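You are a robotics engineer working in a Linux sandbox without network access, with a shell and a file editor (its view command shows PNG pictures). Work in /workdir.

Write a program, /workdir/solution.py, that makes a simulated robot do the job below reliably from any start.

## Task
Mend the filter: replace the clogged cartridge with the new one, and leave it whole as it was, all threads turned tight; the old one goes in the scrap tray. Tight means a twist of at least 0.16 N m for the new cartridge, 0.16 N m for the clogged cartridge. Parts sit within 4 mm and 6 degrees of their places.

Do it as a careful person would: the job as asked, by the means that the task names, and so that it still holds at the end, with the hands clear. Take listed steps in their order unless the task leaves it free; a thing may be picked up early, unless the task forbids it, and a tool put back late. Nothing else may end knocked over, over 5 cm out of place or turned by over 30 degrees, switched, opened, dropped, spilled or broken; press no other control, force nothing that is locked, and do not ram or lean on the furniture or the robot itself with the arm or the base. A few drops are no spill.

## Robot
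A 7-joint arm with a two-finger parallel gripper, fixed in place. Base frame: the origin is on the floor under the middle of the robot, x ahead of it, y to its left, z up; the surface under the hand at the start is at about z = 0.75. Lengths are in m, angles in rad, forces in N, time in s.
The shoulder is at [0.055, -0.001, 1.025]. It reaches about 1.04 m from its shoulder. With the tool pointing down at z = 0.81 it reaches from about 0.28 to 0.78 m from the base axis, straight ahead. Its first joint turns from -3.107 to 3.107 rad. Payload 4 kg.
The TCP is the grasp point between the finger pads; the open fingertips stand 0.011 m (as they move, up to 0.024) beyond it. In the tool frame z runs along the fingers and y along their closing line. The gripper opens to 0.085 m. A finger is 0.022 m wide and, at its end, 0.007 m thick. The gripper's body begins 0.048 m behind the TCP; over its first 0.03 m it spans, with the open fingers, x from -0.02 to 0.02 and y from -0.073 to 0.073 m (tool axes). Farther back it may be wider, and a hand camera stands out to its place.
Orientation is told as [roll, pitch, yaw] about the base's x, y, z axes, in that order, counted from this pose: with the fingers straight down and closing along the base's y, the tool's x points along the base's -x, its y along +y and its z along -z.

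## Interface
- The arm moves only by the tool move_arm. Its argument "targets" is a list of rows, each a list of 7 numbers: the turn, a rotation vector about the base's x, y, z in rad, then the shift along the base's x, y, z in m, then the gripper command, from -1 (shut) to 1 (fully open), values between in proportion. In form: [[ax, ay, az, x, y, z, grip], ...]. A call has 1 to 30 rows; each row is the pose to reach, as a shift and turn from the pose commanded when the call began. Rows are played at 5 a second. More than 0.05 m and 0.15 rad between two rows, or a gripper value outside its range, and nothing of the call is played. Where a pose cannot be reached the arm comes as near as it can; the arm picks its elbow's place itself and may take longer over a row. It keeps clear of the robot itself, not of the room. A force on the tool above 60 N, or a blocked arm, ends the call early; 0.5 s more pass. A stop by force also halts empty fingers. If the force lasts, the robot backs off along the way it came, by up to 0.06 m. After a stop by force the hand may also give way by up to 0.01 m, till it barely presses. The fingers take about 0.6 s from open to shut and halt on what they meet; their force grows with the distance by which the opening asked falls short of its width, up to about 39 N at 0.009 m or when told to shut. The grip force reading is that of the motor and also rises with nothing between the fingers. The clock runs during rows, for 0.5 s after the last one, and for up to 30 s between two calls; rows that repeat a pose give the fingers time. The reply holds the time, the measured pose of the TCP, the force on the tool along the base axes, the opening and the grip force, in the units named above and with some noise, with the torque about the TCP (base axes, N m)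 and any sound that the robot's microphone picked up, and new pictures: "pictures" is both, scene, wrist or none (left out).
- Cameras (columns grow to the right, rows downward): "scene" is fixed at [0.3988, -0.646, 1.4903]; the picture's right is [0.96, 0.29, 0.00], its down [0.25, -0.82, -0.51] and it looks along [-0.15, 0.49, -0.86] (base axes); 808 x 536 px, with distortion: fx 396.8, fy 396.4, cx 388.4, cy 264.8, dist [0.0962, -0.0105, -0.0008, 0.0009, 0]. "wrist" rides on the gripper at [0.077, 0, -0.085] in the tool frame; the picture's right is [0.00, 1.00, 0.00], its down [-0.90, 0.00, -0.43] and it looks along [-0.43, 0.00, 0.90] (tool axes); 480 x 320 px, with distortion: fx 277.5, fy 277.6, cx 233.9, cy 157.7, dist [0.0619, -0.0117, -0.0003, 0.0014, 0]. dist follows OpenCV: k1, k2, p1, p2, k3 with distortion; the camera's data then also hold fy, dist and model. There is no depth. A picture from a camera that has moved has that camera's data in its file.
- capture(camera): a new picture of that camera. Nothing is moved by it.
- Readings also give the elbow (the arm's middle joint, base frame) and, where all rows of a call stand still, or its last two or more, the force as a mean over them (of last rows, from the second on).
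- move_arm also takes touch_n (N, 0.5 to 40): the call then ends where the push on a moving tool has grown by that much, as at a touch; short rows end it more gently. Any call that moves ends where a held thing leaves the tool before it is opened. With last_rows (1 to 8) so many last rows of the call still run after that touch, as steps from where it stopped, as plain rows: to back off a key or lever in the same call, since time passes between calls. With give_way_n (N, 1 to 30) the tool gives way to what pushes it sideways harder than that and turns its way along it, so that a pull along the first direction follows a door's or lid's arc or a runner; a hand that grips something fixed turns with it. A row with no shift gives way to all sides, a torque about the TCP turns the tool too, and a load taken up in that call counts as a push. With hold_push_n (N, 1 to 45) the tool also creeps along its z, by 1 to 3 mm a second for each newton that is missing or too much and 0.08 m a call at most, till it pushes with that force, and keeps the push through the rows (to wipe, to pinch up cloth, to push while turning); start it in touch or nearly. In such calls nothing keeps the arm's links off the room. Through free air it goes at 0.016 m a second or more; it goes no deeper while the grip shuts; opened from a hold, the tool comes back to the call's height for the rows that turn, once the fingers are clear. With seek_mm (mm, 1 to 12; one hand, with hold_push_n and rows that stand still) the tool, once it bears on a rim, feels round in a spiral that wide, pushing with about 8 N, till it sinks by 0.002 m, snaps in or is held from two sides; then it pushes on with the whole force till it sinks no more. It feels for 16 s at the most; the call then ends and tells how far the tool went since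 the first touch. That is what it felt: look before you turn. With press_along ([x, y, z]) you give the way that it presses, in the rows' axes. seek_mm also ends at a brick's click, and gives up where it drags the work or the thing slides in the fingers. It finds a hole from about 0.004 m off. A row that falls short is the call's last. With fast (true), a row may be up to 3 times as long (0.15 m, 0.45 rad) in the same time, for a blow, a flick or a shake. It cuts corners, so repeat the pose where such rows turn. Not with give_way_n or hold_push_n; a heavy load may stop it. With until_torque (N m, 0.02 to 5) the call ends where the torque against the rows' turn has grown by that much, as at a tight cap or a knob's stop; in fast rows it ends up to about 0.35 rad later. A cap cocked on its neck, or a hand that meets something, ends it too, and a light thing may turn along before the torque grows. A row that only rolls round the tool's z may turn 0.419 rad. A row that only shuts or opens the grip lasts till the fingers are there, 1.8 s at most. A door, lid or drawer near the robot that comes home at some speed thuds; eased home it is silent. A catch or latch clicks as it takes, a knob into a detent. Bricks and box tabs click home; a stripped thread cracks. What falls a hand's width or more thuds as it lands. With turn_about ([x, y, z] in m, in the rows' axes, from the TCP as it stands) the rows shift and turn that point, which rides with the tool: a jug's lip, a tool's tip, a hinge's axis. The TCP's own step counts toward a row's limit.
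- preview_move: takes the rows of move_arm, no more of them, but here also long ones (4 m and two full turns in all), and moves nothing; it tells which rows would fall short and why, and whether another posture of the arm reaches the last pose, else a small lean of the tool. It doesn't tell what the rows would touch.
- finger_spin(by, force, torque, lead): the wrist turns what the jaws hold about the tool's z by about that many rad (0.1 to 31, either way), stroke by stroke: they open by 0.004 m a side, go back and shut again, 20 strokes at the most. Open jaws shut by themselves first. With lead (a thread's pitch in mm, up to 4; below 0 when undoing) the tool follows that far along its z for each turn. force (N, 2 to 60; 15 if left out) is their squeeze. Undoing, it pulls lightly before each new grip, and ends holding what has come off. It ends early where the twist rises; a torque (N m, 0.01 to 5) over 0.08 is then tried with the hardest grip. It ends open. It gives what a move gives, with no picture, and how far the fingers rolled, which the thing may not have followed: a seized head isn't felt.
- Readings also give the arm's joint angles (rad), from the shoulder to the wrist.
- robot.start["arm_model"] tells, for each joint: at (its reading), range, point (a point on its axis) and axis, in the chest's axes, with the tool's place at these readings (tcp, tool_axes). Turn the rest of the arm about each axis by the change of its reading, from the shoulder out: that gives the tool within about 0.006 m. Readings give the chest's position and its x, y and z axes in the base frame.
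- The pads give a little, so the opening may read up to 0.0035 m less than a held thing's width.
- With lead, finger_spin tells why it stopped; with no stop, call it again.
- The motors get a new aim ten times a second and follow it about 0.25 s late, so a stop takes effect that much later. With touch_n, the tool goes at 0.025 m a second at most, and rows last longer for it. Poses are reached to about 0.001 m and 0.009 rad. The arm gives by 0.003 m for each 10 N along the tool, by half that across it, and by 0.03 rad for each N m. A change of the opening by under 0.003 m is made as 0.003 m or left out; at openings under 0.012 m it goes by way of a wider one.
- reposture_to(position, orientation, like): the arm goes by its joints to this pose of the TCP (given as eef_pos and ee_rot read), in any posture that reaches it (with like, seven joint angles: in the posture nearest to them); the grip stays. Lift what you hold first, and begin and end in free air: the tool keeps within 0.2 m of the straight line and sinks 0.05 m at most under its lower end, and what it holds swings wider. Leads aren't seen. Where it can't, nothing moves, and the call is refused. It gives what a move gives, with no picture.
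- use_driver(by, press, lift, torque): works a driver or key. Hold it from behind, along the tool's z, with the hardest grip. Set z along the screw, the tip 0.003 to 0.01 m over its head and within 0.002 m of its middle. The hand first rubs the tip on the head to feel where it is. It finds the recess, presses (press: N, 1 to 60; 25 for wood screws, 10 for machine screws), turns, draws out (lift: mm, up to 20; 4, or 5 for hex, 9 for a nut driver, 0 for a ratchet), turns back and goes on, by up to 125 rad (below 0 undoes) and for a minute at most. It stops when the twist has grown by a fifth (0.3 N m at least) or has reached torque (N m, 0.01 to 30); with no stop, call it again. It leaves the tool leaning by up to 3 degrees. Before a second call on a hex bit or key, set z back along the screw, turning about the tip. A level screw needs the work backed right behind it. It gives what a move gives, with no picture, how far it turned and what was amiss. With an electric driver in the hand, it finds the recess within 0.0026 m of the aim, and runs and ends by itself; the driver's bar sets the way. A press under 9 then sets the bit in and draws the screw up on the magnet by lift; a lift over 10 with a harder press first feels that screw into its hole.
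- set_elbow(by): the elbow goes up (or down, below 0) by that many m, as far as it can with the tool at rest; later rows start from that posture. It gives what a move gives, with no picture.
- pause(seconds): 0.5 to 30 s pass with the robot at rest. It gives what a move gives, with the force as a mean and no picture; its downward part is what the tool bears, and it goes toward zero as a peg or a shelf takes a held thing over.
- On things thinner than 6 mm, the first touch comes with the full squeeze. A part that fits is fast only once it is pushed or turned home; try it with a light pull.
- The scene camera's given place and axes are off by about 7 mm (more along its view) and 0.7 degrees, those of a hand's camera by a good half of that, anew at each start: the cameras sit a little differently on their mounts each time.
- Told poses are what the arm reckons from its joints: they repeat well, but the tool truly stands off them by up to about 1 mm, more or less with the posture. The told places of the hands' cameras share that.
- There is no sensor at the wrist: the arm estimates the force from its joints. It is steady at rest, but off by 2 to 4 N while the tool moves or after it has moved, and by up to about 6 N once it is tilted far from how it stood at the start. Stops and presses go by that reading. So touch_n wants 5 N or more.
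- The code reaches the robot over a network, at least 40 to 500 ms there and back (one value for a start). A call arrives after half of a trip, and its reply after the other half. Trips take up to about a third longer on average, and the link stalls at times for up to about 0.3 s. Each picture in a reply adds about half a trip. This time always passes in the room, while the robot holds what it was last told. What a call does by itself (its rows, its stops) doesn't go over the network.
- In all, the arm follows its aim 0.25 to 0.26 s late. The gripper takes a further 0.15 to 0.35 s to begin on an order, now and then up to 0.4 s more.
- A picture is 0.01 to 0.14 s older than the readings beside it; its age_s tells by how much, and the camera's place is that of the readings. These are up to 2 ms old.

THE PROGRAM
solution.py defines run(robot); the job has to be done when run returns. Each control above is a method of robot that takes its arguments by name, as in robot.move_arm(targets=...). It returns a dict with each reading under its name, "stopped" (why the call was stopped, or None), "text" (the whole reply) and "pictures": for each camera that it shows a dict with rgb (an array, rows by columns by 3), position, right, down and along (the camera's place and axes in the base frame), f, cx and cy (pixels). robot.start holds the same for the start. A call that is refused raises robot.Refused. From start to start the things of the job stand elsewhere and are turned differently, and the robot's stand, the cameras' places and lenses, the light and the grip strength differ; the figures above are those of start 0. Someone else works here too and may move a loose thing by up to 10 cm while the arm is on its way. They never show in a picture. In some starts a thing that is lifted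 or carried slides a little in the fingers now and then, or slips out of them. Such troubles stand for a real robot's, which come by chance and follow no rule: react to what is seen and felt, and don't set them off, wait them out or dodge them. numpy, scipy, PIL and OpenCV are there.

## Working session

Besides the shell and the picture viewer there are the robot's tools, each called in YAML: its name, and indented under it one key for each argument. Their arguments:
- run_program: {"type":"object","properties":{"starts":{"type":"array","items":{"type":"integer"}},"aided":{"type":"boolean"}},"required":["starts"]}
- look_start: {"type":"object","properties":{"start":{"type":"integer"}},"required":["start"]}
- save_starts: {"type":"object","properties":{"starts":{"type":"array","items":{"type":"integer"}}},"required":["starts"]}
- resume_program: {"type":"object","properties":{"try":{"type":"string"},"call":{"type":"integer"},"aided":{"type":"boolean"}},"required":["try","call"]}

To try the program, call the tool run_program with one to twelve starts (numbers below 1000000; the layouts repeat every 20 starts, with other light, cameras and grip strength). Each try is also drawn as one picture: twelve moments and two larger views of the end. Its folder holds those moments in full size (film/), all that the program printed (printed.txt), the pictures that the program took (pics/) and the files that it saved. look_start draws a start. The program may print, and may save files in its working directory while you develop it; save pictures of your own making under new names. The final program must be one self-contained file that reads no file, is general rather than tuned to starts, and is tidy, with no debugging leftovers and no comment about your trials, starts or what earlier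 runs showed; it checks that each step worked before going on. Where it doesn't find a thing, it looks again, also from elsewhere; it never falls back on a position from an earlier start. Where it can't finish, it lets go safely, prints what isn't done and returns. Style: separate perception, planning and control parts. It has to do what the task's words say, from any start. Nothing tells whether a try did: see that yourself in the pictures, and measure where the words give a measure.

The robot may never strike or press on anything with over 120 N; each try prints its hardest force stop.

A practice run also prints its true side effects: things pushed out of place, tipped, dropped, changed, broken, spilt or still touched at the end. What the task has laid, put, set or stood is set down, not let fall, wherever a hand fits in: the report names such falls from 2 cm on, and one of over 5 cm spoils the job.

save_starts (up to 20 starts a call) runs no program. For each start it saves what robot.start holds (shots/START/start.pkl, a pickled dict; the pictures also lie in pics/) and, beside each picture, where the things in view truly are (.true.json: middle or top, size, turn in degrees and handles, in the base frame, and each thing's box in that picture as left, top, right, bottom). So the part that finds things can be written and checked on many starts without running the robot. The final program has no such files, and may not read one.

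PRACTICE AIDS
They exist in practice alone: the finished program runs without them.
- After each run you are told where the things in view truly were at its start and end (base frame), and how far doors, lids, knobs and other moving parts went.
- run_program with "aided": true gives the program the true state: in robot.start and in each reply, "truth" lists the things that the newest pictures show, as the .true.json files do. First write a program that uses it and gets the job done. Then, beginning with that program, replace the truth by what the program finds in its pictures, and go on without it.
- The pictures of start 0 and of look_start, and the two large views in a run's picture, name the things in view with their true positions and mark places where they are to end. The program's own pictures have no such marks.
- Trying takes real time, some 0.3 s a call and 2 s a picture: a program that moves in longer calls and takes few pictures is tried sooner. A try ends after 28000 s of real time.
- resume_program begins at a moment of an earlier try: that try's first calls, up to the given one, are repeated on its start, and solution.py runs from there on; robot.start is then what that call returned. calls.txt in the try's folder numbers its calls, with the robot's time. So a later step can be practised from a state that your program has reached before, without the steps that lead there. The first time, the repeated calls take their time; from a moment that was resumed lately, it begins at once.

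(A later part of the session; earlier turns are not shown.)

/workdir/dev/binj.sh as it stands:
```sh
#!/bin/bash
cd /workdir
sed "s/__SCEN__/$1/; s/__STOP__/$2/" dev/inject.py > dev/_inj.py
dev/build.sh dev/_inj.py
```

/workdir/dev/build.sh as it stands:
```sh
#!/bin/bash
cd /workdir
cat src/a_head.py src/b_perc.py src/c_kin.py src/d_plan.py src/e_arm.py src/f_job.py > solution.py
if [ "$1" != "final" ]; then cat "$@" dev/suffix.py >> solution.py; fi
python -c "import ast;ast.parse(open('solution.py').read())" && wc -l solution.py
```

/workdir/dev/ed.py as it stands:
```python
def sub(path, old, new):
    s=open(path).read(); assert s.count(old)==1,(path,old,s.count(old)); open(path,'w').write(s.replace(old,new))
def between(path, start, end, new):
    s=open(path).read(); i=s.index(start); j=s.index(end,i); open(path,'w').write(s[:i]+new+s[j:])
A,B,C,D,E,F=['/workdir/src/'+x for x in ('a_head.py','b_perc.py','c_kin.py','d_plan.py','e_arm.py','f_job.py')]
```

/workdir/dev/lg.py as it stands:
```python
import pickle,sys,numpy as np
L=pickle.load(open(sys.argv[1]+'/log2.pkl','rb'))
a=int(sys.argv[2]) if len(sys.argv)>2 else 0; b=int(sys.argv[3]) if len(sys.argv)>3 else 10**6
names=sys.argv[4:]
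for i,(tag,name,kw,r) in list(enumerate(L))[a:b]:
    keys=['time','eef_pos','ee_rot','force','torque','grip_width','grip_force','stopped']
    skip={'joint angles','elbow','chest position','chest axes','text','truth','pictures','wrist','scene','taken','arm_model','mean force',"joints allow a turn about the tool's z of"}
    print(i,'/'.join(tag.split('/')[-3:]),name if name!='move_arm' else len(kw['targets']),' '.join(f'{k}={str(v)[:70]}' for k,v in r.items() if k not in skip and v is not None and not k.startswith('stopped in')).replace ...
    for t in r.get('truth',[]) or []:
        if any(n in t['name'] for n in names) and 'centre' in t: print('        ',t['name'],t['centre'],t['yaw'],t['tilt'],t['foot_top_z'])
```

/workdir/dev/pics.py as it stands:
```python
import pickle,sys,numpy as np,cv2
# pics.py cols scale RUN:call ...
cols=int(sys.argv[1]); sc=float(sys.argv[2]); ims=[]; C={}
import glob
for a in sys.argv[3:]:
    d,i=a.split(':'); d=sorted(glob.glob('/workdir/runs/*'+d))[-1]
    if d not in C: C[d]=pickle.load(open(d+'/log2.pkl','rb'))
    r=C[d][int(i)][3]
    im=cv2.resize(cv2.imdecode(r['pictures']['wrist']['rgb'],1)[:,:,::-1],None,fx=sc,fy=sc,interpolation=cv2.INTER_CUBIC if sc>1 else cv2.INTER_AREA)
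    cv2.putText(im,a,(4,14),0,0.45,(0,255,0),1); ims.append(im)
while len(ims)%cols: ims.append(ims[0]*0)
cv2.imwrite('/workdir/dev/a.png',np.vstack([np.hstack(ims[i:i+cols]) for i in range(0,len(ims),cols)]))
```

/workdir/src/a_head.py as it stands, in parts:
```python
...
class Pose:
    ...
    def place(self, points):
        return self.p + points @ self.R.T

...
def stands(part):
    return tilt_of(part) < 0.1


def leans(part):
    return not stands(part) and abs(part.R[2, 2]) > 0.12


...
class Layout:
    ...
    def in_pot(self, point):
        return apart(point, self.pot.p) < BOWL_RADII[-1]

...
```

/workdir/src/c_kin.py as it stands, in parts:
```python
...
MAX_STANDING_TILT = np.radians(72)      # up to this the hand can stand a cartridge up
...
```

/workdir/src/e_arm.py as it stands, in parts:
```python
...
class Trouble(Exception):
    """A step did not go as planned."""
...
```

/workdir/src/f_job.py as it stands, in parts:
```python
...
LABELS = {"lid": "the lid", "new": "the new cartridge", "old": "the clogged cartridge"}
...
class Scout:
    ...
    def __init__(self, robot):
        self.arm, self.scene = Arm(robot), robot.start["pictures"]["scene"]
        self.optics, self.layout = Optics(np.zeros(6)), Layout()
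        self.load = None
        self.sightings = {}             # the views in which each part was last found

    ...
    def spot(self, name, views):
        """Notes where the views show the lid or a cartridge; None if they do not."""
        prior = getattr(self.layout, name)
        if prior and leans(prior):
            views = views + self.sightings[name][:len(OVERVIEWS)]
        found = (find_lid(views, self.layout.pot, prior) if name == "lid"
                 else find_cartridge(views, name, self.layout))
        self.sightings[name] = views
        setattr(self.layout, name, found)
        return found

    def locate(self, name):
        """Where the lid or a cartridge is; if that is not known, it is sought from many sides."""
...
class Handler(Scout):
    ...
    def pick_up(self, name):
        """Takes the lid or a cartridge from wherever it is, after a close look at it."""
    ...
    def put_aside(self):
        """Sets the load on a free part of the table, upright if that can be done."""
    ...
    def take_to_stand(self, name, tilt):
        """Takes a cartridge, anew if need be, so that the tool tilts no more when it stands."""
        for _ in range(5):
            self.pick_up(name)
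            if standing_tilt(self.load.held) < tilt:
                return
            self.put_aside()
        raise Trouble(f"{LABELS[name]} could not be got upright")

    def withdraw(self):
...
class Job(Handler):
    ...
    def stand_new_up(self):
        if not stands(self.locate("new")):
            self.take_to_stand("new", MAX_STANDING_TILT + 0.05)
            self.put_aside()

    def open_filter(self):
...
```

```bash
cd /workdir; python dev/lg.py runs/029_start220 15 69 tray | cut -c1-210 | grep -v "capture"; head -30 runs/029_start220/notes.txt | cut -c1-100
```

```text
15 attempt/survey/move 6 time=28.5 p=[0.2912,-0.5158,1.0134] r=[0.003,-0.001,0.424] f=[0.5,1.0,-0.8] t=[-0.01,0.06,0.12] gwidth=0.0851 gf=0.1
         scrap tray [0.032, -0.588, 0.767] -134.0 0 [0.75, 0.785]
         scrap tray [0.032, -0.588, 0.767] -134.0 0 [0.75, 0.785]
17 take_to_stand/pick_up/set_opening 3 time=33.5 p=[0.2915,-0.5157,1.0133] r=[0.001,-0.001,0.424] f=[0.7,1.1,-0.8] t=[-0.02,0.08,0.12] gwidth=0.064 gf=0.0
         scrap tray [0.032, -0.588, 0.767] -134.0 0 [0.75, 0.785]
18 pick_up/travel/move 12 time=36.5 p=[0.1626,-0.6533,0.8526] r=[0.278,0.297,1.014] f=[0.1,1.1,-0.5] t=[-0.45,0.02,0.43] gwidth=0.064 gf=0.1
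         scrap tray [0.032, -0.588, 0.767] -134.0 0 [0.75, 0.785]
         scrap tray [0.032, -0.588, 0.767] -134.0 0 [0.75, 0.785]
20 pick_up/take/move 5 time=38.7 p=[0.1493,-0.6563,0.8217] r=[0.277,0.297,1.012] f=[0.5,0.2,-0.3] t=[-0.27,0.09,0.19] gwidth=0.0645 gf=0.0
         scrap tray [0.032, -0.588, 0.767] -134.0 0 [0.75, 0.785]
21 pick_up/take/feel_towards 13 time=41.9 p=[0.1343,-0.6599,0.7839] r=[0.269,0.298,1.019] f=[0.2,-0.9,0.9] t=[-0.02,-0.03,0.33] gwidth=0.064 gf=0.0
         scrap tray [0.032, -0.588, 0.767] -134.0 0 [0.75, 0.785]
22 pick_up/take/set_opening 3 time=44.2 p=[0.1338,-0.6602,0.7843] r=[0.269,0.293,1.019] f=[0.8,-1.4,0.0] t=[0.21,0.06,0.16] gwidth=0.0493 gf=26.8
         scrap tray [0.032, -0.588, 0.767] -134.0 0 [0.75, 0.785]
23 lift/rise/move 4 time=45.6 p=[0.1342,-0.6606,0.7991] r=[0.269,0.293,1.019] f=[2.1,-0.6,-2.9] t=[0.01,0.46,-0.06] gwidth=0.0493 gf=27.3
         scrap tray [0.032, -0.588, 0.767] -134.0 0 [0.75, 0.785]
         scrap tray [0.032, -0.588, 0.767] -134.0 0 [0.75, 0.785]
25 set_down/travel/move 21 time=50.8 p=[0.208,-0.6732,0.8147] r=[-0.015,0.309,3.136] f=[-0.7,-0.3,-1.9] t=[-0.12,-0.08,0.3] gwidth=0.0493 gf=26.4
         scrap tray [0.032, -0.588, 0.767] -134.0 0 [0.75, 0.785]
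         scrap tray [0.032, -0.588, 0.767] -134.0 0 [0.75, 0.785]
27 put_aside/set_down/move 3 time=52.4 p=[0.2085,-0.6719,0.8153] r=[-0.024,0.304,3.135] f=[-0.1,0.0,-1.1] t=[-0.06,-0.09,0.2] gwidth=0.0493 gf=26.2
         scrap tray [0.032, -0.588, 0.767] -134.0 0 [0.75, 0.785]
28 set_down/lower_onto/feel_towards 15 stopped=stopped in row 11: the f on the tool changed by as much as was ask time=55.2 p=[0.2095,-0.6722,0.7852] r=[-0.024,0.304,3.135] f=[1.1,0.7,0.2] t=[0.03,0.0,0.45] gwi
         scrap tray [0.032, -0.588, 0.767] -134.0 0 [0.75, 0.785]
29 set_down/lower_onto/set_opening 3 time=56.8 p=[0.2089,-0.6715,0.785] r=[-0.024,0.304,3.135] f=[0.9,-0.6,-0.5] t=[0.14,0.15,0.38] gwidth=0.0724 gf=0.2
         scrap tray [0.032, -0.588, 0.767] -134.0 0 [0.75, 0.785]
30 set_down/lower_onto/move 7 time=58.8 p=[0.1911,-0.6732,0.8421] r=[-0.024,0.304,3.135] f=[0.5,-0.6,-1.3] t=[0.04,-0.08,0.1] gwidth=0.0724 gf=0.1
         scrap tray [0.032, -0.588, 0.767] -134.0 0 [0.75, 0.785]
31 open_filter/pick_up/set_opening 3 time=60.4 p=[0.1911,-0.6731,0.8421] r=[-0.024,0.304,3.135] f=[0.5,-0.7,-1.4] t=[0.04,-0.08,0.1] gwidth=0.0851 gf=0.0
         scrap tray [0.032, -0.588, 0.767] -134.0 0 [0.75, 0.785]
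32 pick_up/travel/move 13 time=63.6 p=[0.3032,-0.5119,1.0239] r=[0.002,0.002,2.11] f=[-1.2,-1.0,-0.6] t=[-0.07,-0.09,0.11] gwidth=0.0851 gf=0.0
         scrap tray [0.032, -0.588, 0.767] -134.0 0 [0.75, 0.785]
         scrap tray [0.032, -0.588, 0.767] -134.0 0 [0.75, 0.785]
34 pick_up/take/move 6 time=65.6 p=[0.3027,-0.513,0.9745] r=[0.002,0.0,2.119] f=[0.9,0.1,0.2] t=[-0.12,0.18,0.25] gwidth=0.0851 gf=0.0
         scrap tray [0.032, -0.588, 0.767] -134.0 0 [0.75, 0.785]
35 pick_up/take/feel_towards 13 time=68.8 p=[0.3032,-0.5118,0.9338] r=[-0.005,-0.003,2.114] f=[0.0,-1.0,-0.5] t=[0.15,0.06,0.22] gwidth=0.0851 gf=0.1
         scrap tray [0.032, -0.588, 0.767] -134.0 0 [0.75, 0.785]
36 pick_up/take/set_opening 3 time=71.7 p=[0.3027,-0.5122,0.934] r=[-0.004,-0.003,2.114] f=[0.3,-1.3,-0.8] t=[0.23,0.16,0.16] gwidth=0.0356 gf=26.7
         scrap tray [0.032, -0.588, 0.767] -134.0 0 [0.75, 0.785]
37 lift/rise/move 4 time=73.0 p=[0.3033,-0.5127,0.9589] r=[-0.004,-0.003,2.114] f=[0.7,0.8,-7.2] t=[-0.28,-0.05,0.19] gwidth=0.0356 gf=27.2
         scrap tray [0.032, -0.588, 0.767] -134.0 0 [0.75, 0.785]
         scrap tray [0.032, -0.588, 0.767] -134.0 0 [0.75, 0.785]
39 set_down/travel/move 29 time=79.8 p=[0.3525,-0.2917,0.8315] r=[-0.004,-0.003,2.114] f=[0.2,0.9,-7.4] t=[-0.29,0.04,0.47] gwidth=0.0356 gf=26.9
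         scrap tray [0.032, -0.588, 0.767] -134.0 0 [0.75, 0.785]
         scrap tray [0.032, -0.588, 0.767] -134.0 0 [0.75, 0.785]
41 set_upright/set_down/move 3 time=81.3 p=[0.3527,-0.2921,0.832] r=[0.006,-0.002,2.113] f=[1.2,1.4,-7.9] t=[-0.23,0.28,0.28] gwidth=0.0356 gf=26.8
         scrap tray [0.032, -0.588, 0.767] -134.0 0 [0.75, 0.785]
42 set_down/lower_onto/feel_towards 15 stopped=stopped in row 10: the f on the tool changed by as much as was ask time=83.8 p=[0.3532,-0.2921,0.8023] r=[0.003,-0.003,2.115] f=[0.7,0.6,-5.9] t=[-0.11,0.06,0.32] 
         scrap tray [0.032, -0.588, 0.767] -134.0 0 [0.75, 0.785]
43 set_down/lower_onto/set_opening 3 time=85.4 p=[0.3532,-0.2921,0.8023] r=[0.002,0.005,2.116] f=[1.3,1.5,-0.3] t=[-0.33,0.16,0.19] gwidth=0.0715 gf=0.0
         scrap tray [0.032, -0.588, 0.767] -134.0 0 [0.75, 0.785]
44 set_down/lower_onto/move 7 time=87.4 p=[0.3528,-0.292,0.8625] r=[0.002,0.007,2.115] f=[-0.9,0.2,-1.8] t=[-0.14,0.0,0.16] gwidth=0.0715 gf=0.0
         scrap tray [0.032, -0.588, 0.767] -134.0 0 [0.75, 0.785]
45 attempt/remove_old/set_opening 3 time=88.8 p=[0.3528,-0.292,0.8625] r=[0.002,0.007,2.115] f=[-0.6,0.2,-1.9] t=[-0.13,0.04,0.15] gwidth=0.0851 gf=0.2
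         scrap tray [0.032, -0.588, 0.767] -134.0 0 [0.75, 0.785]
46 hover/travel/move 13 time=92.0 p=[0.3027,-0.5126,1.0049] r=[0.002,-0.003,2.021] f=[0.5,0.2,-1.3] t=[-0.03,0.09,0.33] gwidth=0.0851 gf=0.1
         scrap tray [0.032, -0.588, 0.767] -134.0 0 [0.75, 0.785]
         scrap tray [0.032, -0.588, 0.767] -134.0 0 [0.75, 0.785]
48 unscrew/take/move 10 time=94.9 p=[0.3037,-0.5124,0.8971] r=[0.002,-0.003,2.021] f=[0.6,-0.7,-1.5] t=[-0.01,0.04,0.18] gwidth=0.0851 gf=0.1
         scrap tray [0.032, -0.588, 0.767] -134.0 0 [0.75, 0.785]
49 unscrew/take/feel_towards 13 time=98.1 p=[0.3029,-0.5129,0.8569] r=[0.002,-0.003,2.021] f=[0.8,-0.3,2.3] t=[0.03,0.16,0.28] gwidth=0.0851 gf=0.0
         scrap tray [0.032, -0.588, 0.767] -134.0 0 [0.75, 0.785]
50 unscrew/take/set_opening 3 time=100.3 p=[0.3025,-0.5134,0.8573] r=[0.002,0.004,2.021] f=[0.0,-1.8,0.7] t=[-0.01,0.22,0.26] gwidth=0.0493 gf=25.5
         scrap tray [0.032, -0.588, 0.767] -134.0 0 [0.75, 0.785]
51 remove_old/unscrew/is_anchored 9 stopped=stopped in row 4: the f on the tool changed by as much as was aske time=101.7 p=[0.3025,-0.5134,0.8573] r=[0.002,0.004,2.021] f=[0.7,-1.0,0.6] t=[-0.01,0.19,0.24] gwi
         scrap tray [0.032, -0.588, 0.767] -134.0 0 [0.75, 0.785]
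52 remove_old/unscrew/spin finger_spin time=154.1 p=[0.3022,-0.512,0.8606] r=[-0.005,0.0,-2.353] f=[0.9,-0.6,-1.3] t=[0.1,0.19,0.24] gwidth=0.0737 gf=0.0 fingers rolled=-8.203 strokes=5
         scrap tray [0.032, -0.588, 0.767] -134.0 0 [0.75, 0.785]
53 remove_old/unscrew/set_opening 3 time=156.2 p=[0.3021,-0.512,0.8607] r=[-0.005,0.0,-2.353] f=[0.8,-0.7,-1.2] t=[0.12,0.21,0.23] gwidth=0.0493 gf=26.7
         scrap tray [0.032, -0.588, 0.767] -134.0 0 [0.75, 0.785]
54 remove_old/unscrew/is_anchored 9 stopped=stopped in row 4: the f on the tool changed by as much as was aske time=157.6 p=[0.3021,-0.512,0.8607] r=[-0.005,0.0,-2.353] f=[1.1,-0.5,-1.0] t=[0.14,0.28,0.24] gwid
         scrap tray [0.032, -0.588, 0.767] -134.0 0 [0.75, 0.785]
55 remove_old/unscrew/spin finger_spin time=211.9 p=[0.3024,-0.5126,0.8628] r=[0.007,-0.012,2.655] f=[1.0,1.2,-0.5] t=[-0.45,0.06,0.16] gwidth=0.0737 gf=0.0 fingers rolled=-8.151 strokes=4
         scrap tray [0.032, -0.588, 0.767] -134.0 0 [0.75, 0.785]
56 remove_old/unscrew/set_opening 3 time=213.7 p=[0.3024,-0.5126,0.8628] r=[0.007,-0.012,2.655] f=[0.8,1.0,-0.3] t=[-0.44,0.03,0.16] gwidth=0.0493 gf=27.0
         scrap tray [0.032, -0.588, 0.767] -134.0 0 [0.75, 0.785]
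57 remove_old/unscrew/is_anchored 9 stopped=stopped in row 4: the f on the tool changed by as much as was aske time=215.1 p=[0.3024,-0.5126,0.8628] r=[0.007,-0.012,2.655] f=[0.7,1.2,-0.5] t=[-0.41,0.04,0.16] gw
         scrap tray [0.032, -0.588, 0.767] -134.0 0 [0.75, 0.785]
58 remove_old/unscrew/spin finger_spin time=222.2 p=[0.3024,-0.5118,0.8632] r=[-0.003,-0.012,-2.525] f=[-0.2,-1.9,-0.6] t=[0.05,0.09,0.31] gwidth=0.0737 gf=0.1 fingers rolled=-1.1 strokes=2
         scrap tray [0.032, -0.588, 0.767] -134.0 0 [0.75, 0.785]
59 remove_old/unscrew/set_opening 3 time=224.5 p=[0.3025,-0.5118,0.8634] r=[-0.005,-0.012,-2.525] f=[-0.3,-1.7,-0.7] t=[0.02,0.02,0.29] gwidth=0.0493 gf=26.3
         scrap tray [0.032, -0.588, 0.767] -134.0 0 [0.75, 0.785]
60 remove_old/unscrew/is_anchored 9 stopped=stopped in row 4: the f on the tool changed by as much as was aske time=225.9 p=[0.3025,-0.5118,0.8634] r=[-0.005,-0.012,-2.525] f=[-0.1,-1.4,-0.8] t=[0.03,0.08,0.29]
         scrap tray [0.032, -0.588, 0.767] -134.0 0 [0.75, 0.785]
61 remove_old/unscrew/spin finger_spin time=232.8 p=[0.3019,-0.5116,0.8637] r=[-0.014,-0.002,-1.433] f=[0.4,-1.5,-0.1] t=[0.33,0.25,0.32] gwidth=0.0737 gf=0.1 fingers rolled=-1.1 strokes=2
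         scrap tray [0.032, -0.588, 0.767] -134.0 0 [0.75, 0.785]
62 remove_old/unscrew/set_opening 3 time=234.5 p=[0.3021,-0.5115,0.8638] r=[-0.014,-0.002,-1.433] f=[0.4,-1.4,-0.5] t=[0.19,0.17,0.24] gwidth=0.0493 gf=26.8
         scrap tray [0.032, -0.588, 0.767] -134.0 0 [0.75, 0.785]
63 remove_old/unscrew/is_anchored 9 stopped=stopped in row 4: the f on the tool changed by as much as was aske time=235.9 p=[0.3021,-0.5115,0.8638] r=[-0.014,-0.002,-1.433] f=[0.0,-1.2,-0.1] t=[0.2,0.15,0.24] g
         scrap tray [0.032, -0.588, 0.767] -134.0 0 [0.75, 0.785]
64 remove_old/unscrew/spin finger_spin time=250.1 p=[0.3024,-0.5113,0.8642] r=[-0.016,-0.002,-1.395] f=[0.9,-0.3,-0.5] t=[-0.09,0.1,0.16] gwidth=0.0733 gf=0.0 fingers rolled=-1.1 strokes=2
         scrap tray [0.032, -0.588, 0.767] -134.0 0 [0.75, 0.785]
65 remove_old/unscrew/set_opening 3 time=251.7 p=[0.3023,-0.5114,0.8643] r=[-0.014,-0.002,-1.396] f=[0.7,-0.7,-1.3] t=[0.01,0.17,0.25] gwidth=0.0488 gf=27.4
         scrap tray [0.032, -0.588, 0.767] -134.0 0 [0.75, 0.785]
66 remove_old/unscrew/is_anchored 9 time=254.1 p=[0.3026,-0.5115,0.8759] r=[-0.012,0.0,-1.396] f=[2.3,0.8,-4.6] t=[-0.04,0.43,0.12] gwidth=0.0488 gf=26.4
         scrap tray [0.032, -0.588, 0.767] -134.0 0 [0.75, 0.785]
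67 unscrew/rise/move 11 time=256.9 p=[0.3028,-0.5116,1.0026] r=[-0.012,0.0,-1.396] f=[1.4,-0.7,-3.9] t=[0.02,0.13,0.27] gwidth=0.0488 gf=26.8
         scrap tray [0.032, -0.588, 0.767] -134.0 0 [0.75, 0.785]
68 hover/travel/move 16 time=261.1 p=[0.1976,-0.5408,1.005] r=[-0.003,-0.002,-2.709] f=[0.1,-0.2,-2.0] t=[-0.01,-0.08,0.17] gwidth=0.068 gf=0.1
         scrap tray [0.011, -0.603, 0.767] -141.0 0 [0.75, 0.785]
3 round 0.965 lid_err[2.0,1.8]
16 calib 0.942 [-1.4,-1.5,3.8,1.3,6.1,1.5] lid_err[1.3,-0.4]
16 leaflet 0.77
16 tray 0.973 tray_err[3.8,0.8]
16 cartridge 1.51 4 cart_err[1.0,-1.1,0.0] tilt 92/92
16 grasp 4.37 74.5 0.064
19 cartridge 1.6 5 cart_err[1.4,-0.2,0.0] tilt 92/92
21 take 0.000316
24 held 1.02 0.989 0.929 0.906 [1.0,0.9,-0.5] cart_err[1.4,1.2,0.5] tilt 92/92
26 held 0.726 0.706 0.628 0.573 [-1.0,-0.9,-0.9] cart_err[-2.5,-0.5,1.0] tilt 92/95
28 down -0.000728
30 grasp 0 1.21e-06 0.085
33 covered [1000.0,1000.0,1000.0,1000.0,1000.0,1000.0,1000.0,1000.0]
33 covered [1000.0,1000.0,1000.0,1000.0,1000.0,1000.0,1000.0,1000.0]
33 covered [1000.0,1000.0,1000.0,1000.0,1000.0,1000.0,1000.0,1000.0]
33 lid 0.995 1.08 1.12 lid_err[1.1,-0.5]
35 take 0.000781
38 held 1.12 1.1 1.05 1 [0.6,-0.4,0.3] lid_err[1.0,-0.9]
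40 held 1.12 1.1 1.04 0.99 [0.0,0.2,-0.4] lid_err[1.2,-0.7]
42 down -0.000254
47 round 0.844 pot_err[1.2,-0.3]
47 cartridge 1.34 3 old_err[1.1,-0.7,-0.5] tilt 0/0
49 take 0.000308
51 pull True [0.0,0.0,0.0] [0.7, -1.0, 0.6]
52 spin -8.2 None [302.2,-512.0,860.6]
54 pull True [0.0,0.0,0.0] [1.1, -0.5, -1.0]
55 spin -8.15 None [302.4,-512.6,862.8]
57 pull True [0.0,0.0,0.0] [0.7, 1.2, -0.5]
58 spin -1.1 None [302.4,-511.8,863.2]
60 pull True [0.0,0.0,0.0] [-0.1, -1.4, -0.8]
```

```bash
cd /workdir; python dev/pics.py 3 1 031_start216:7 031_start216:17 031_start216:20 031_start216:24 031_start216:41 031_start216:133; grep "^13[0-9]" runs/031_start216/notes.txt
```

```text
133 cartridge 0 4 old_err[-80.8,-6.2,-12.5] tilt 0/2
133 cartridge 1.1 7 old_err[2.5,0.4,-4.8] tilt 5/2
135 take 0.000556
137 pull False [0.2,-0.3,12.1] [1.0, -0.1, -3.2]
```

View /workdir/dev/a.png

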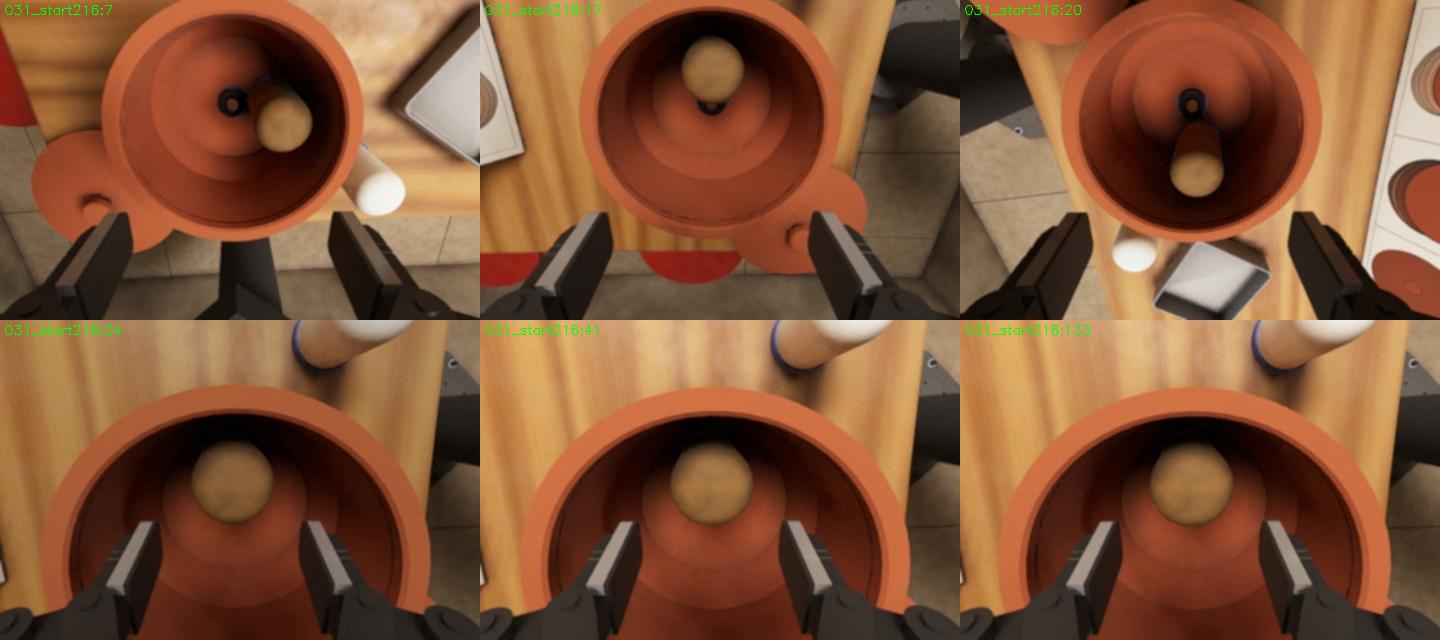

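```bash
cd /workdir; python - <<'E'
exec(open('/workdir/dev/ed.py').read())
sub(F,'''        """Notes where the views show the lid or a cartridge; None if they do not."""
        prior = getattr(self.layout, name)
        if prior and leans(prior):
''','''        """Notes where the views show the lid or a cartridge; None if they do not.

        Earlier views are added for a part that one view cannot place.
        """
        prior = getattr(self.layout, name)
        if prior and (leans(prior) or name != "lid" and self.layout.in_pot(prior.p)):
''')
sub(F,'self.sightings = {}             # the views in which each part was last found','self.sightings = {name: [] for name in LABELS}      # the views that last showed it')
sub(F,'''        if not stands(self.locate("new")):
            self.take_to_stand("new", MAX_STANDING_TILT + 0.05)
            self.put_aside()
''','''        for _ in range(5):
            if stands(self.locate("new")):
                return
            self.pick_up("new")
            self.put_aside()
        raise Trouble("the new cartridge could not be got upright")
''')
E
dev/binj.sh "['old_lift','old_carry','new_carry','new_down','lid_off','lid_on','side']" False
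```

```text
2066 solution.py
```

run_program:
  starts: [230,231,232,233,234,235,236,237,238,239,240,241]
  aided: true

```text
start 230: the program ran to its end; ended at 567 s after 168 calls; force stops 0; side effects: none; picture: runs/033_start230/film.png
truly, at the start (base frame, m): clay filter pot middle [0.351, -0.305, 0.82], turned -169.0 degrees; clay filter lid middle [0.351, -0.305, 0.908], turned -169.0 degrees; new cartridge middle [0.246, -0.648, 0.776], turned 24.0 degrees; scrap tray top [0.134, -0.426, 0.754], turned -121.0 degrees; scrap tray middle [0.134, -0.426, 0.767], turned -121.0 degrees
truly, at the end (base frame, m): clay filter pot middle [0.351, -0.305, 0.82], turned -169.0 degrees; clay filter lid middle [0.312, -0.438, 0.847], turned 174.0 degrees; new cartridge middle [0.351, -0.305, 0.825], turned 108.0 degrees; clogged cartridge middle [0.135, -0.426, 0.807], turned 39.0 degrees
TROUBLE 123 the fingers did not close on the lid
INJECT lid_on 145 [ 0.318 -0.412  0.963] [0. 0. 0.]
TROUBLE 145 injected
TROUBLE 156 there is no way to grasp the lid
TROUBLE 159 there is no way to grasp the lid
TROUBLE 162 there is no way to grasp the lid
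TROUBLE 165 there is no way to grasp the lid
Not done: put the lid back (there is no way to grasp the lid).

start 231: the program ran to its end; ended at 237 s after 107 calls; force stops 0; side effects: cf candle broken; picture: runs/033_start231/film.png
truly, at the start (base frame, m): clay filter pot middle [0.247, -0.379, 0.82], turned -133.0 degrees; clay filter lid middle [0.247, -0.379, 0.908], turned -133.0 degrees; new cartridge middle [0.148, -0.68, 0.776], turned 131.0 degrees; scrap tray top [0.068, -0.515, 0.754], turned -147.0 degrees
truly, at the end (base frame, m): clay filter pot middle [0.247, -0.379, 0.82], turned -133.0 degrees; clay filter lid middle [0.247, -0.379, 0.908], turned -133.0 degrees; scrap tray top [0.068, -0.515, 0.754], turned -147.0 degrees
INJECT side 26 [ 0.176 -0.648  0.809] [0. 0. 0.]
TROUBLE 26 injected
TROUBLE 46 the new cartridge is not to be seen
TROUBLE 65 the new cartridge is not to be seen
TROUBLE 84 the new cartridge is not to be seen
TROUBLE 104 the new cartridge is not to be seen
Not done: stand the new cartridge up; take the lid off; put the clogged cartridge in the scrap tray; screw the new cartridge on tight; put the lid back (the new cartridge is not to be seen).

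start 232: the program ran to its end; ended at 623 s after 187 calls; force stops 0; side effects: none; picture: runs/033_start232/film.png
truly, at the start (base frame, m): clay filter pot middle [0.37, -0.506, 0.82], turned -158.0 degrees; clay filter lid middle [0.37, -0.506, 0.908], turned -158.0 degrees; new cartridge middle [0.255, -0.706, 0.776], turned -122.0 degrees; scrap tray top [0.077, -0.538, 0.754], turned -132.0 degrees; scrap tray middle [0.077, -0.538, 0.767], turned -132.0 degrees
truly, at the end (base frame, m): clay filter pot middle [0.37, -0.506, 0.82], turned -158.0 degrees; clay filter lid middle [0.371, -0.506, 0.908], turned -158.0 degrees; clogged cartridge middle [0.08, -0.538, 0.807], turned 38.0 degrees; scrap tray top [0.077, -0.538, 0.754], turned -132.0 degrees; leaflet middle [0.636, -0.642, 0.883], turned -127.0 degrees; scrap tray middle [0.077, -0.538, 0.767], turned -132.0 degrees
INJECT new_carry 106 [ 0.345 -0.531  1.001] [0. 0. 0.]
TROUBLE 106 injected
Done.

start 233: the program ran to its end; ended at 212 s after 105 calls; force stops 0; side effects: cf candle broken; picture: runs/033_start233/film.png
truly, at the start (base frame, m): clay filter pot middle [0.343, -0.446, 0.82], turned -112.0 degrees; clay filter lid middle [0.343, -0.446, 0.908], turned -112.0 degrees; new cartridge middle [0.228, -0.682, 0.776], turned 0.0 degrees; scrap tray top [0.107, -0.554, 0.754], turned -112.0 degrees
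truly, at the end (base frame, m): clay filter pot middle [0.343, -0.446, 0.82], turned -112.0 degrees; clay filter lid middle [0.343, -0.446, 0.908], turned -112.0 degrees; new cartridge middle [-9.862, 9.225, -59.999], turned -41.0 degrees; scrap tray top [0.107, -0.554, 0.754], turned -112.0 degrees
INJECT side 26 [ 0.311 -0.593  0.99 ] [0. 0. 0.]
TROUBLE 26 injected
TROUBLE 45 the new cartridge is not to be seen
TROUBLE 64 the new cartridge is not to be seen
TROUBLE 83 the new cartridge is not to be seen
TROUBLE 102 the new cartridge is not to be seen
Not done: stand the new cartridge up; take the lid off; put the clogged cartridge in the scrap tray; screw the new cartridge on tight; put the lid back (the new cartridge is not to be seen).

start 234: the program ran to its end; ended at 238 s after 107 calls; force stops 0; side effects: none; picture: runs/033_start234/film.png
truly, at the start (base frame, m): clay filter pot middle [0.546, 0.413, 0.82], turned -81.0 degrees; clay filter lid middle [0.546, 0.413, 0.908], turned -81.0 degrees; new cartridge middle [0.879, 0.306, 0.776], turned -25.0 degrees; scrap tray top [0.696, 0.177, 0.754], turned -140.0 degrees
truly, at the end (base frame, m): clay filter pot middle [0.546, 0.413, 0.82], turned -81.0 degrees; clay filter lid middle [0.296, 0.458, 0.776], turned -81.0 degrees; new cartridge middle [0.545, 0.239, 0.803], turned -89.0 degrees; clogged cartridge middle [0.546, 0.413, 0.825], turned -81.0 degrees; scrap tray top [0.696, 0.177, 0.754], turned -140.0 degrees; scrap tray middle [0.696, 0.177, 0.767], turned -140.0 degrees; leaflet middle [0.822, 0.645, 0.883], turned -41.0 degrees
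TROUBLE 86 the pot is not to be seen
TROUBLE 92 the pot is not to be seen
TROUBLE 98 the pot is not to be seen
TROUBLE 104 the pot is not to be seen
Not done: put the clogged cartridge in the scrap tray; screw the new cartridge on tight; put the lid back (the pot is not to be seen).

start 235: the program ran to its end; ended at 595 s after 171 calls; force stops 0; side effects: none; picture: runs/033_start235/film.png
truly, at the start (base frame, m): clay filter pot middle [0.269, -0.51, 0.82], turned -169.0 degrees; clay filter lid middle [0.269, -0.51, 0.908], turned -169.0 degrees; new cartridge middle [0.133, -0.748, 0.776], turned 53.0 degrees; scrap tray top [-0.004, -0.595, 0.754], turned -122.0 degrees; leaflet middle [0.52, -0.627, 0.883], turned -136.0 degrees
truly, at the end (base frame, m): clay filter pot middle [0.269, -0.509, 0.82], turned -169.0 degrees; clay filter lid middle [0.27, -0.509, 0.908], turned -169.0 degrees; clogged cartridge middle [-0.002, -0.594, 0.807], turned 45.0 degrees; scrap tray top [-0.004, -0.595, 0.754], turned -122.0 degrees; leaflet middle [0.52, -0.627, 0.883], turned -136.0 degrees; scrap tray middle [-0.004, -0.595, 0.767], turned -122.0 degrees
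INJECT new_carry 92 [ 0.253 -0.524  1.002] [0. 0. 0.]
TROUBLE 92 injected
Done.

start 236: the program ran to its end; ended at 608 s after 178 calls; force stops 0; side effects: none; picture: runs/033_start236/film.png
truly, at the start (base frame, m): clay filter pot middle [0.423, -0.416, 0.82], turned 173.0 degrees; clay filter lid middle [0.423, -0.416, 0.908], turned 173.0 degrees; new cartridge middle [0.271, -0.778, 0.776], turned 70.0 degrees; scrap tray top [0.216, -0.608, 0.754], turned -172.0 degrees
truly, at the end (base frame, m): clay filter pot middle [0.422, -0.416, 0.82], turned 173.0 degrees; clay filter lid middle [0.422, -0.416, 0.908], turned 173.0 degrees; clogged cartridge middle [0.216, -0.609, 0.807], turned -147.0 degrees; scrap tray top [0.216, -0.608, 0.754], turned -172.0 degrees; scrap tray middle [0.216, -0.608, 0.767], turned -172.0 degrees; leaflet middle [0.553, -0.749, 0.883], turned -137.0 degrees
INJECT old_lift 70 [ 0.437 -0.423  0.975] [ 0.014 -0.008  0.   ]
TROUBLE 70 injected
TROUBLE 120 something is in the way of the fingers
Done.

start 237: the program ran to its end; ended at 526 s after 151 calls; force stops 0; side effects: none; picture: runs/033_start237/film.png
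truly, at the start (base frame, m): clay filter pot middle [0.494, -0.093, 0.82], turned -40.0 degrees; clay filter lid middle [0.494, -0.093, 0.908], turned -40.0 degrees; new cartridge middle [0.53, -0.324, 0.776], turned 169.0 degrees; scrap tray top [0.342, -0.455, 0.754], turned -88.0 degrees; scrap tray middle [0.342, -0.455, 0.767], turned -88.0 degrees
truly, at the end (base frame, m): clay filter pot middle [0.494, -0.093, 0.82], turned -40.0 degrees; clay filter lid middle [0.495, -0.093, 0.908], turned -42.0 degrees; clogged cartridge middle [0.343, -0.454, 0.807], turned 156.0 degrees; leaflet middle [0.757, -0.246, 0.883], turned -89.0 degrees
INJECT new_carry 93 [0.615 0.029 0.914] [0. 0. 0.]
TROUBLE 93 injected
Done.

start 238: the program ran to its end; ended at 731 s after 232 calls; force stops 0; side effects: cf candle was dropped, not set down; cf old was dropped, not set down; picture: runs/033_start238/film.png
truly, at the start (base frame, m): clay filter pot middle [0.41, -0.504, 0.82], turned -158.0 degrees; clay filter lid middle [0.41, -0.504, 0.908], turned -158.0 degrees; new cartridge middle [0.314, -0.759, 0.776], turned 9.0 degrees; scrap tray top [0.195, -0.635, 0.754], turned -150.0 degrees; scrap tray middle [0.195, -0.635, 0.767], turned -150.0 degrees
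truly, at the end (base frame, m): clay filter pot middle [0.411, -0.504, 0.82], turned -169.0 degrees; clay filter lid middle [0.411, -0.505, 0.908], turned -161.0 degrees; clogged cartridge middle [0.194, -0.635, 0.807], turned -25.0 degrees; scrap tray top [0.191, -0.633, 0.754], turned -150.0 degrees; leaflet middle [0.619, -0.747, 0.883], turned -124.0 degrees; scrap tray middle [0.191, -0.633, 0.767], turned -150.0 degrees
INJECT side 26 [ 0.286 -0.664  0.906] [0. 0. 0.]
TROUBLE 26 injected
TROUBLE 91 a part has slipped out of the fingers
TROUBLE 120 a part has slipped out of the fingers
TROUBLE 149 there is no clear way for the arm
Done.

start 239: the program ran to its end; ended at 847 s after 276 calls; force stops 0; side effects: none; picture: runs/033_start239/film.png
truly, at the start (base frame, m): clay filter pot middle [0.309, -0.432, 0.82], turned -129.0 degrees; clay filter lid middle [0.309, -0.432, 0.908], turned -129.0 degrees; new cartridge middle [0.192, -0.769, 0.776], turned 151.0 degrees; scrap tray top [0.118, -0.56, 0.754], turned 158.0 degrees; scrap tray middle [0.118, -0.56, 0.767], turned 158.0 degrees
truly, at the end (base frame, m): clay filter pot middle [0.309, -0.432, 0.82], turned -129.0 degrees; clay filter lid middle [0.31, -0.433, 0.908], turned -132.0 degrees; clogged cartridge middle [0.121, -0.559, 0.807], turned 88.0 degrees; scrap tray top [0.118, -0.56, 0.754], turned 158.0 degrees; scrap tray middle [0.118, -0.56, 0.767], turned 158.0 degrees; leaflet middle [0.61, -0.658, 0.883], turned -136.0 degrees
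INJECT new_down 93 [ 0.314 -0.431  0.911] [0.006 0.002 0.   ]
TROUBLE 93 injected
TROUBLE 122 a part has slipped out of the fingers
TROUBLE 211 the fingers did not close on the lid
TROUBLE 231 there is no clear way for the arm
TROUBLE 248 a part has slipped out of the fingers
Done.

start 240: the program ran to its end; ended at 565 s after 165 calls; force stops 0; side effects: none; picture: runs/033_start240/film.png
truly, at the start (base frame, m): clay filter pot middle [0.302, -0.512, 0.82], turned -135.0 degrees; clay filter lid middle [0.302, -0.512, 0.908], turned -135.0 degrees; new cartridge middle [0.133, -0.656, 0.776], turned 54.0 degrees; scrap tray top [0.032, -0.588, 0.754], turned -134.0 degrees; scrap tray middle [0.032, -0.588, 0.767], turned -134.0 degrees
truly, at the end (base frame, m): clay filter pot middle [0.302, -0.512, 0.82], turned -135.0 degrees; clay filter lid middle [0.303, -0.513, 0.908], turned -135.0 degrees; clogged cartridge middle [0.034, -0.589, 0.807], turned -136.0 degrees; scrap tray top [0.032, -0.588, 0.754], turned -134.0 degrees; leaflet middle [0.454, -0.703, 0.883], turned -130.0 degrees; scrap tray middle [0.032, -0.588, 0.767], turned -134.0 degrees
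INJECT old_carry 87 [ 0.159 -0.552  1.005] [0. 0. 0.]
TROUBLE 87 injected
Done.

start 241: the program ran to its end; ended at 512 s after 147 calls; force stops 0; side effects: none; picture: runs/033_start241/film.png
truly, at the start (base frame, m): clay filter pot middle [0.421, -0.49, 0.82], turned -142.0 degrees; clay filter lid middle [0.421, -0.49, 0.908], turned -142.0 degrees; new cartridge middle [0.279, -0.831, 0.776], turned -179.0 degrees; scrap tray top [0.189, -0.548, 0.754], turned -141.0 degrees; scrap tray middle [0.189, -0.548, 0.767], turned -141.0 degrees
truly, at the end (base frame, m): clay filter pot middle [0.423, -0.488, 0.82], turned -160.0 degrees; clay filter lid middle [0.423, -0.487, 0.908], turned -143.0 degrees; clogged cartridge middle [0.19, -0.549, 0.807], turned 61.0 degrees; scrap tray top [0.189, -0.548, 0.754], turned -141.0 degrees; scrap tray middle [0.189, -0.548, 0.767], turned -141.0 degrees; leaflet middle [0.682, -0.706, 0.883], turned -128.0 degrees
INJECT lid_off 41 [ 0.432 -0.435  0.967] [0. 0. 0.]
TROUBLE 41 injected
Done.
```

```bash
cd /workdir; grep "round\|calib" runs/033_start234/notes.txt; python dev/lg.py runs/033_start234 80 90 | cut -c1-200; python dev/pics.py 2 1.3 033_start234:86 033_start234:92
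```

```text
3 round 0.486 lid_err[-43.0,-10.8]
16 calib 0.901 [0.4,0.7,0.3,-0.9,0.8,-0.1] lid_err[-38.5,-9.3]
86 round 0.524 pot_err[0.8,1.2]
92 round 0.531 pot_err[0.8,1.2]
98 round 0.531 pot_err[0.8,1.2]
104 round 0.534 pot_err[0.8,1.2]
80 set_upright/set_down/move 3 time=196.3 p=[0.295,0.4569,0.833] r=[0.005,0.004,-2.309] f=[1.7,0.3,-5.5] t=[0.11,0.15,0.08] gwidth=0.0357 gf=25.1
81 set_down/lower_onto/feel_towards 15 stopped=stopped in row 12: the f on the tool changed by as much as was ask time=199.4 p=[0.2947,0.4568,0.7985] r=[0.004,0.004,-2.309] f=[0.9,-2.4,-5.5] t=[0.56,0
82 set_down/lower_onto/set_opening 3 time=201.2 p=[0.2951,0.4564,0.7982] r=[0.004,0.004,-2.309] f=[1.2,-1.7,0.6] t=[0.46,0.02,0.09] gwidth=0.0717 gf=0.0
83 set_down/lower_onto/move 7 time=203.3 p=[0.2943,0.456,0.8583] r=[0.004,0.004,-2.309] f=[-0.4,-0.5,-1.1] t=[0.14,-0.17,-0.03] gwidth=0.0717 gf=0.0
84 attempt/remove_old/set_opening 3 time=205.0 p=[0.2943,0.456,0.8583] r=[0.004,0.004,-2.309] f=[-0.5,-0.5,-1.0] t=[0.12,-0.17,-0.03] gwidth=0.0853 gf=0.1
85 hover/travel/move 13 time=208.4 p=[0.5075,0.4036,1.0054] r=[0.0,0.0,-2.412] f=[0.6,-1.2,-0.4] t=[0.26,-0.16,-0.02] gwidth=0.0853 gf=0.0
86 on_stud/look_into_pot/look capture 
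87 recover/withdraw/set_opening 3 time=210.2 p=[0.5074,0.4036,1.0055] r=[0.0,0.0,-2.412] f=[0.6,-1.1,-0.5] t=[0.27,-0.14,0.0] gwidth=0.0853 gf=0.0
88 attempt/recover/withdraw 6 time=212.2 p=[0.5075,0.4041,1.055] r=[0.0,0.0,-2.412] f=[-0.8,-1.3,0.1] t=[0.38,-0.27,0.2] gwidth=0.0853 gf=0.1
89 recover/withdraw/set_opening 3 time=213.5 p=[0.5075,0.4041,1.0549] r=[0.0,0.0,-2.412] f=[-0.8,-1.3,0.1] t=[0.4,-0.28,0.2] gwidth=0.0853 gf=0.1
```

View /workdir/dev/a.png

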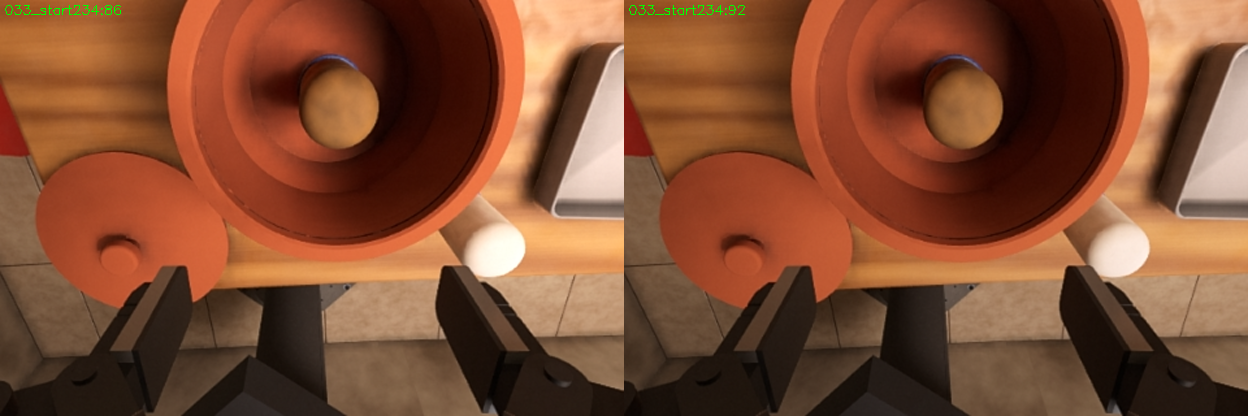

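```bash
cd /workdir; head -60 runs/033_start234/notes.txt | cut -c1-120; python dev/pics.py 3 1 033_start234:3 033_start234:6 033_start234:8 033_start234:10 033_start234:14 033_start234:16 || python dev/lg.py runs/033_start234 0 18 | cut -c1-100
```

```text
3 round 0.486 lid_err[-43.0,-10.8]
16 calib 0.901 [0.4,0.7,0.3,-0.9,0.8,-0.1] lid_err[-38.5,-9.3]
16 leaflet 0.99
16 tray 0.802 tray_err[-2.3,1.2]
16 cartridge 1.43 4 cart_err[0.6,-0.0,0.0] tilt 92/92
16 grasp 3.54 134 0.064
20 cartridge 1.19 13 cart_err[7.0,2.2,0.0] tilt 92/92
20 grasp 3.72 134 0.064
23 cartridge 1.22 12 cart_err[7.2,1.9,0.0] tilt 92/92
25 take 0.000716
28 held 1.12 1.1 1.05 1 [3.3,4.8,-2.5] cart_err[8.4,2.1,-1.5] tilt 92/91
32 held 1.12 1.1 1.05 1 [-1.1,1.0,0.2] cart_err[5.5,-4.0,-1.9] tilt 92/92
34 down -0.00242
36 grasp 0.412 52 0.072
40 cartridge 1.17 12 cart_err[-4.4,7.1,-3.0] tilt 91/92
40 grasp 0.143 51.1 0.072
43 cartridge 1.21 12 cart_err[-4.7,7.2,-2.7] tilt 91/92
45 take 0.000828
48 held 0.934 0.914 0.874 0.838 [-2.3,-1.0,-1.1] cart_err[-4.9,7.4,-2.4] tilt 91/92
51 held 1.12 1.1 1.01 0.929 [1.5,1.3,0.3] cart_err[3.4,5.0,-7.7] tilt 0/1
53 down -0.00797
55 grasp 0 0 0.085
58 covered [1000.0,1000.0,1000.0,1000.0,1000.0,1000.0,1000.0,1000.0]
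58 covered [1000.0,1000.0,1000.0,1000.0,1000.0,1000.0,1000.0,1000.0]
58 lid 0.322 0.175 0.19 lid_err[-15.6,-11.6]
59 elbow [1.018, 0.819, 0.805, 0.829, -0.559, 1.658, 0.386] [0.911, 0.771, 0.483, 0.822, -0.333, 1.606, 0.278] None
67 tray 0.81
67 lid 0.236 0.298 0.336 0.904 0.999 0.657 0.244 lid_err[4.1,0.1]
67 grasp 0 0 0.085
70 lid 0.944 1.03 1.07 lid_err[1.2,-3.5]
72 take 0.000567
76 held 1.11 1.09 1.04 0.991 [2.5,-2.9,-1.8] lid_err[2.2,-3.5]
79 held 1.12 1.1 1.05 1 [0.1,0.3,0.0] lid_err[1.6,-4.0]
81 down -0.00573
86 round 0.524 pot_err[0.8,1.2]
86 TROUBLE the pot is not to be seen
92 round 0.531 pot_err[0.8,1.2]
92 TROUBLE the pot is not to be seen
98 round 0.531 pot_err[0.8,1.2]
98 TROUBLE the pot is not to be seen
104 round 0.534 pot_err[0.8,1.2]
104 TROUBLE the pot is not to be seen
0 start start time=0.0 p=[0.34,0.3095,1.0679] r=[0.002,0.0,0.0] f=[0.0,0.0,0.0] t=[0.0,0.0,0.0] gwid
1 survey/find_filter/reposture reposture_to time=7.8 p=[0.3395,0.2235,1.2219] r=[0.001,0.395,-2.477]
2 survey/find_filter/move 3 time=9.1 p=[0.3393,0.2227,1.222] r=[0.001,0.395,-2.477] f=[1.1,-0.6,-3.2
3 survey/find_filter/look capture 
4 attempt/survey/move 3 time=10.9 p=[0.3246,0.2419,1.2217] r=[0.002,0.394,-2.411] f=[0.6,-0.3,-4.1] 
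5 attempt/survey capture 
6 attempt/survey/move 9 time=13.8 p=[0.273,0.4415,1.2188] r=[-0.007,0.501,-2.028] f=[-0.7,-1.9,-3.2]
7 attempt/survey capture 
8 attempt/survey/move 9 time=16.6 p=[0.4654,0.3681,1.2151] r=[0.003,0.743,-2.41] f=[-1.9,-0.8,-3.9] 
9 attempt/survey capture 
10 attempt/survey/move 11 time=20.1 p=[0.5678,0.148,1.2164] r=[-0.003,0.595,-2.866] f=[-1.2,0.1,-3.4
11 attempt/survey capture 
12 attempt/survey/move 20 time=25.2 p=[0.494,0.4124,1.013] r=[-0.002,-0.002,-0.807] f=[0.1,-0.8,-0.6
13 attempt/survey capture 
14 attempt/survey/move 25 time=31.3 p=[0.5093,0.3944,1.0133] r=[0.004,0.0,2.752] f=[0.2,0.8,-0.9] t=
15 attempt/survey/move 6 time=33.2 p=[0.5114,0.3925,1.0144] r=[-0.002,0.003,2.274] f=[-1.6,-0.2,-0.6
16 attempt/survey capture 
17 stand_new_up/pick_up/set_opening 3 time=39.5 p=[0.5114,0.3925,1.0145] r=[-0.002,0.002,2.274] f=[-Traceback (most recent call last):
  File "/workdir/dev/pics.py", line 9, in <module>
    im=cv2.resize(cv2.imdecode(r['pictures']['wrist']['rgb'],1)[:,:,::-1],None,fx=sc,fy=sc,interpolation=cv2.INTER_CUBIC if sc>1 else cv2.INTER_AREA)
                               ~~~~~~~~~~~~~^^^^^^^^^
KeyError: 'wrist'
```

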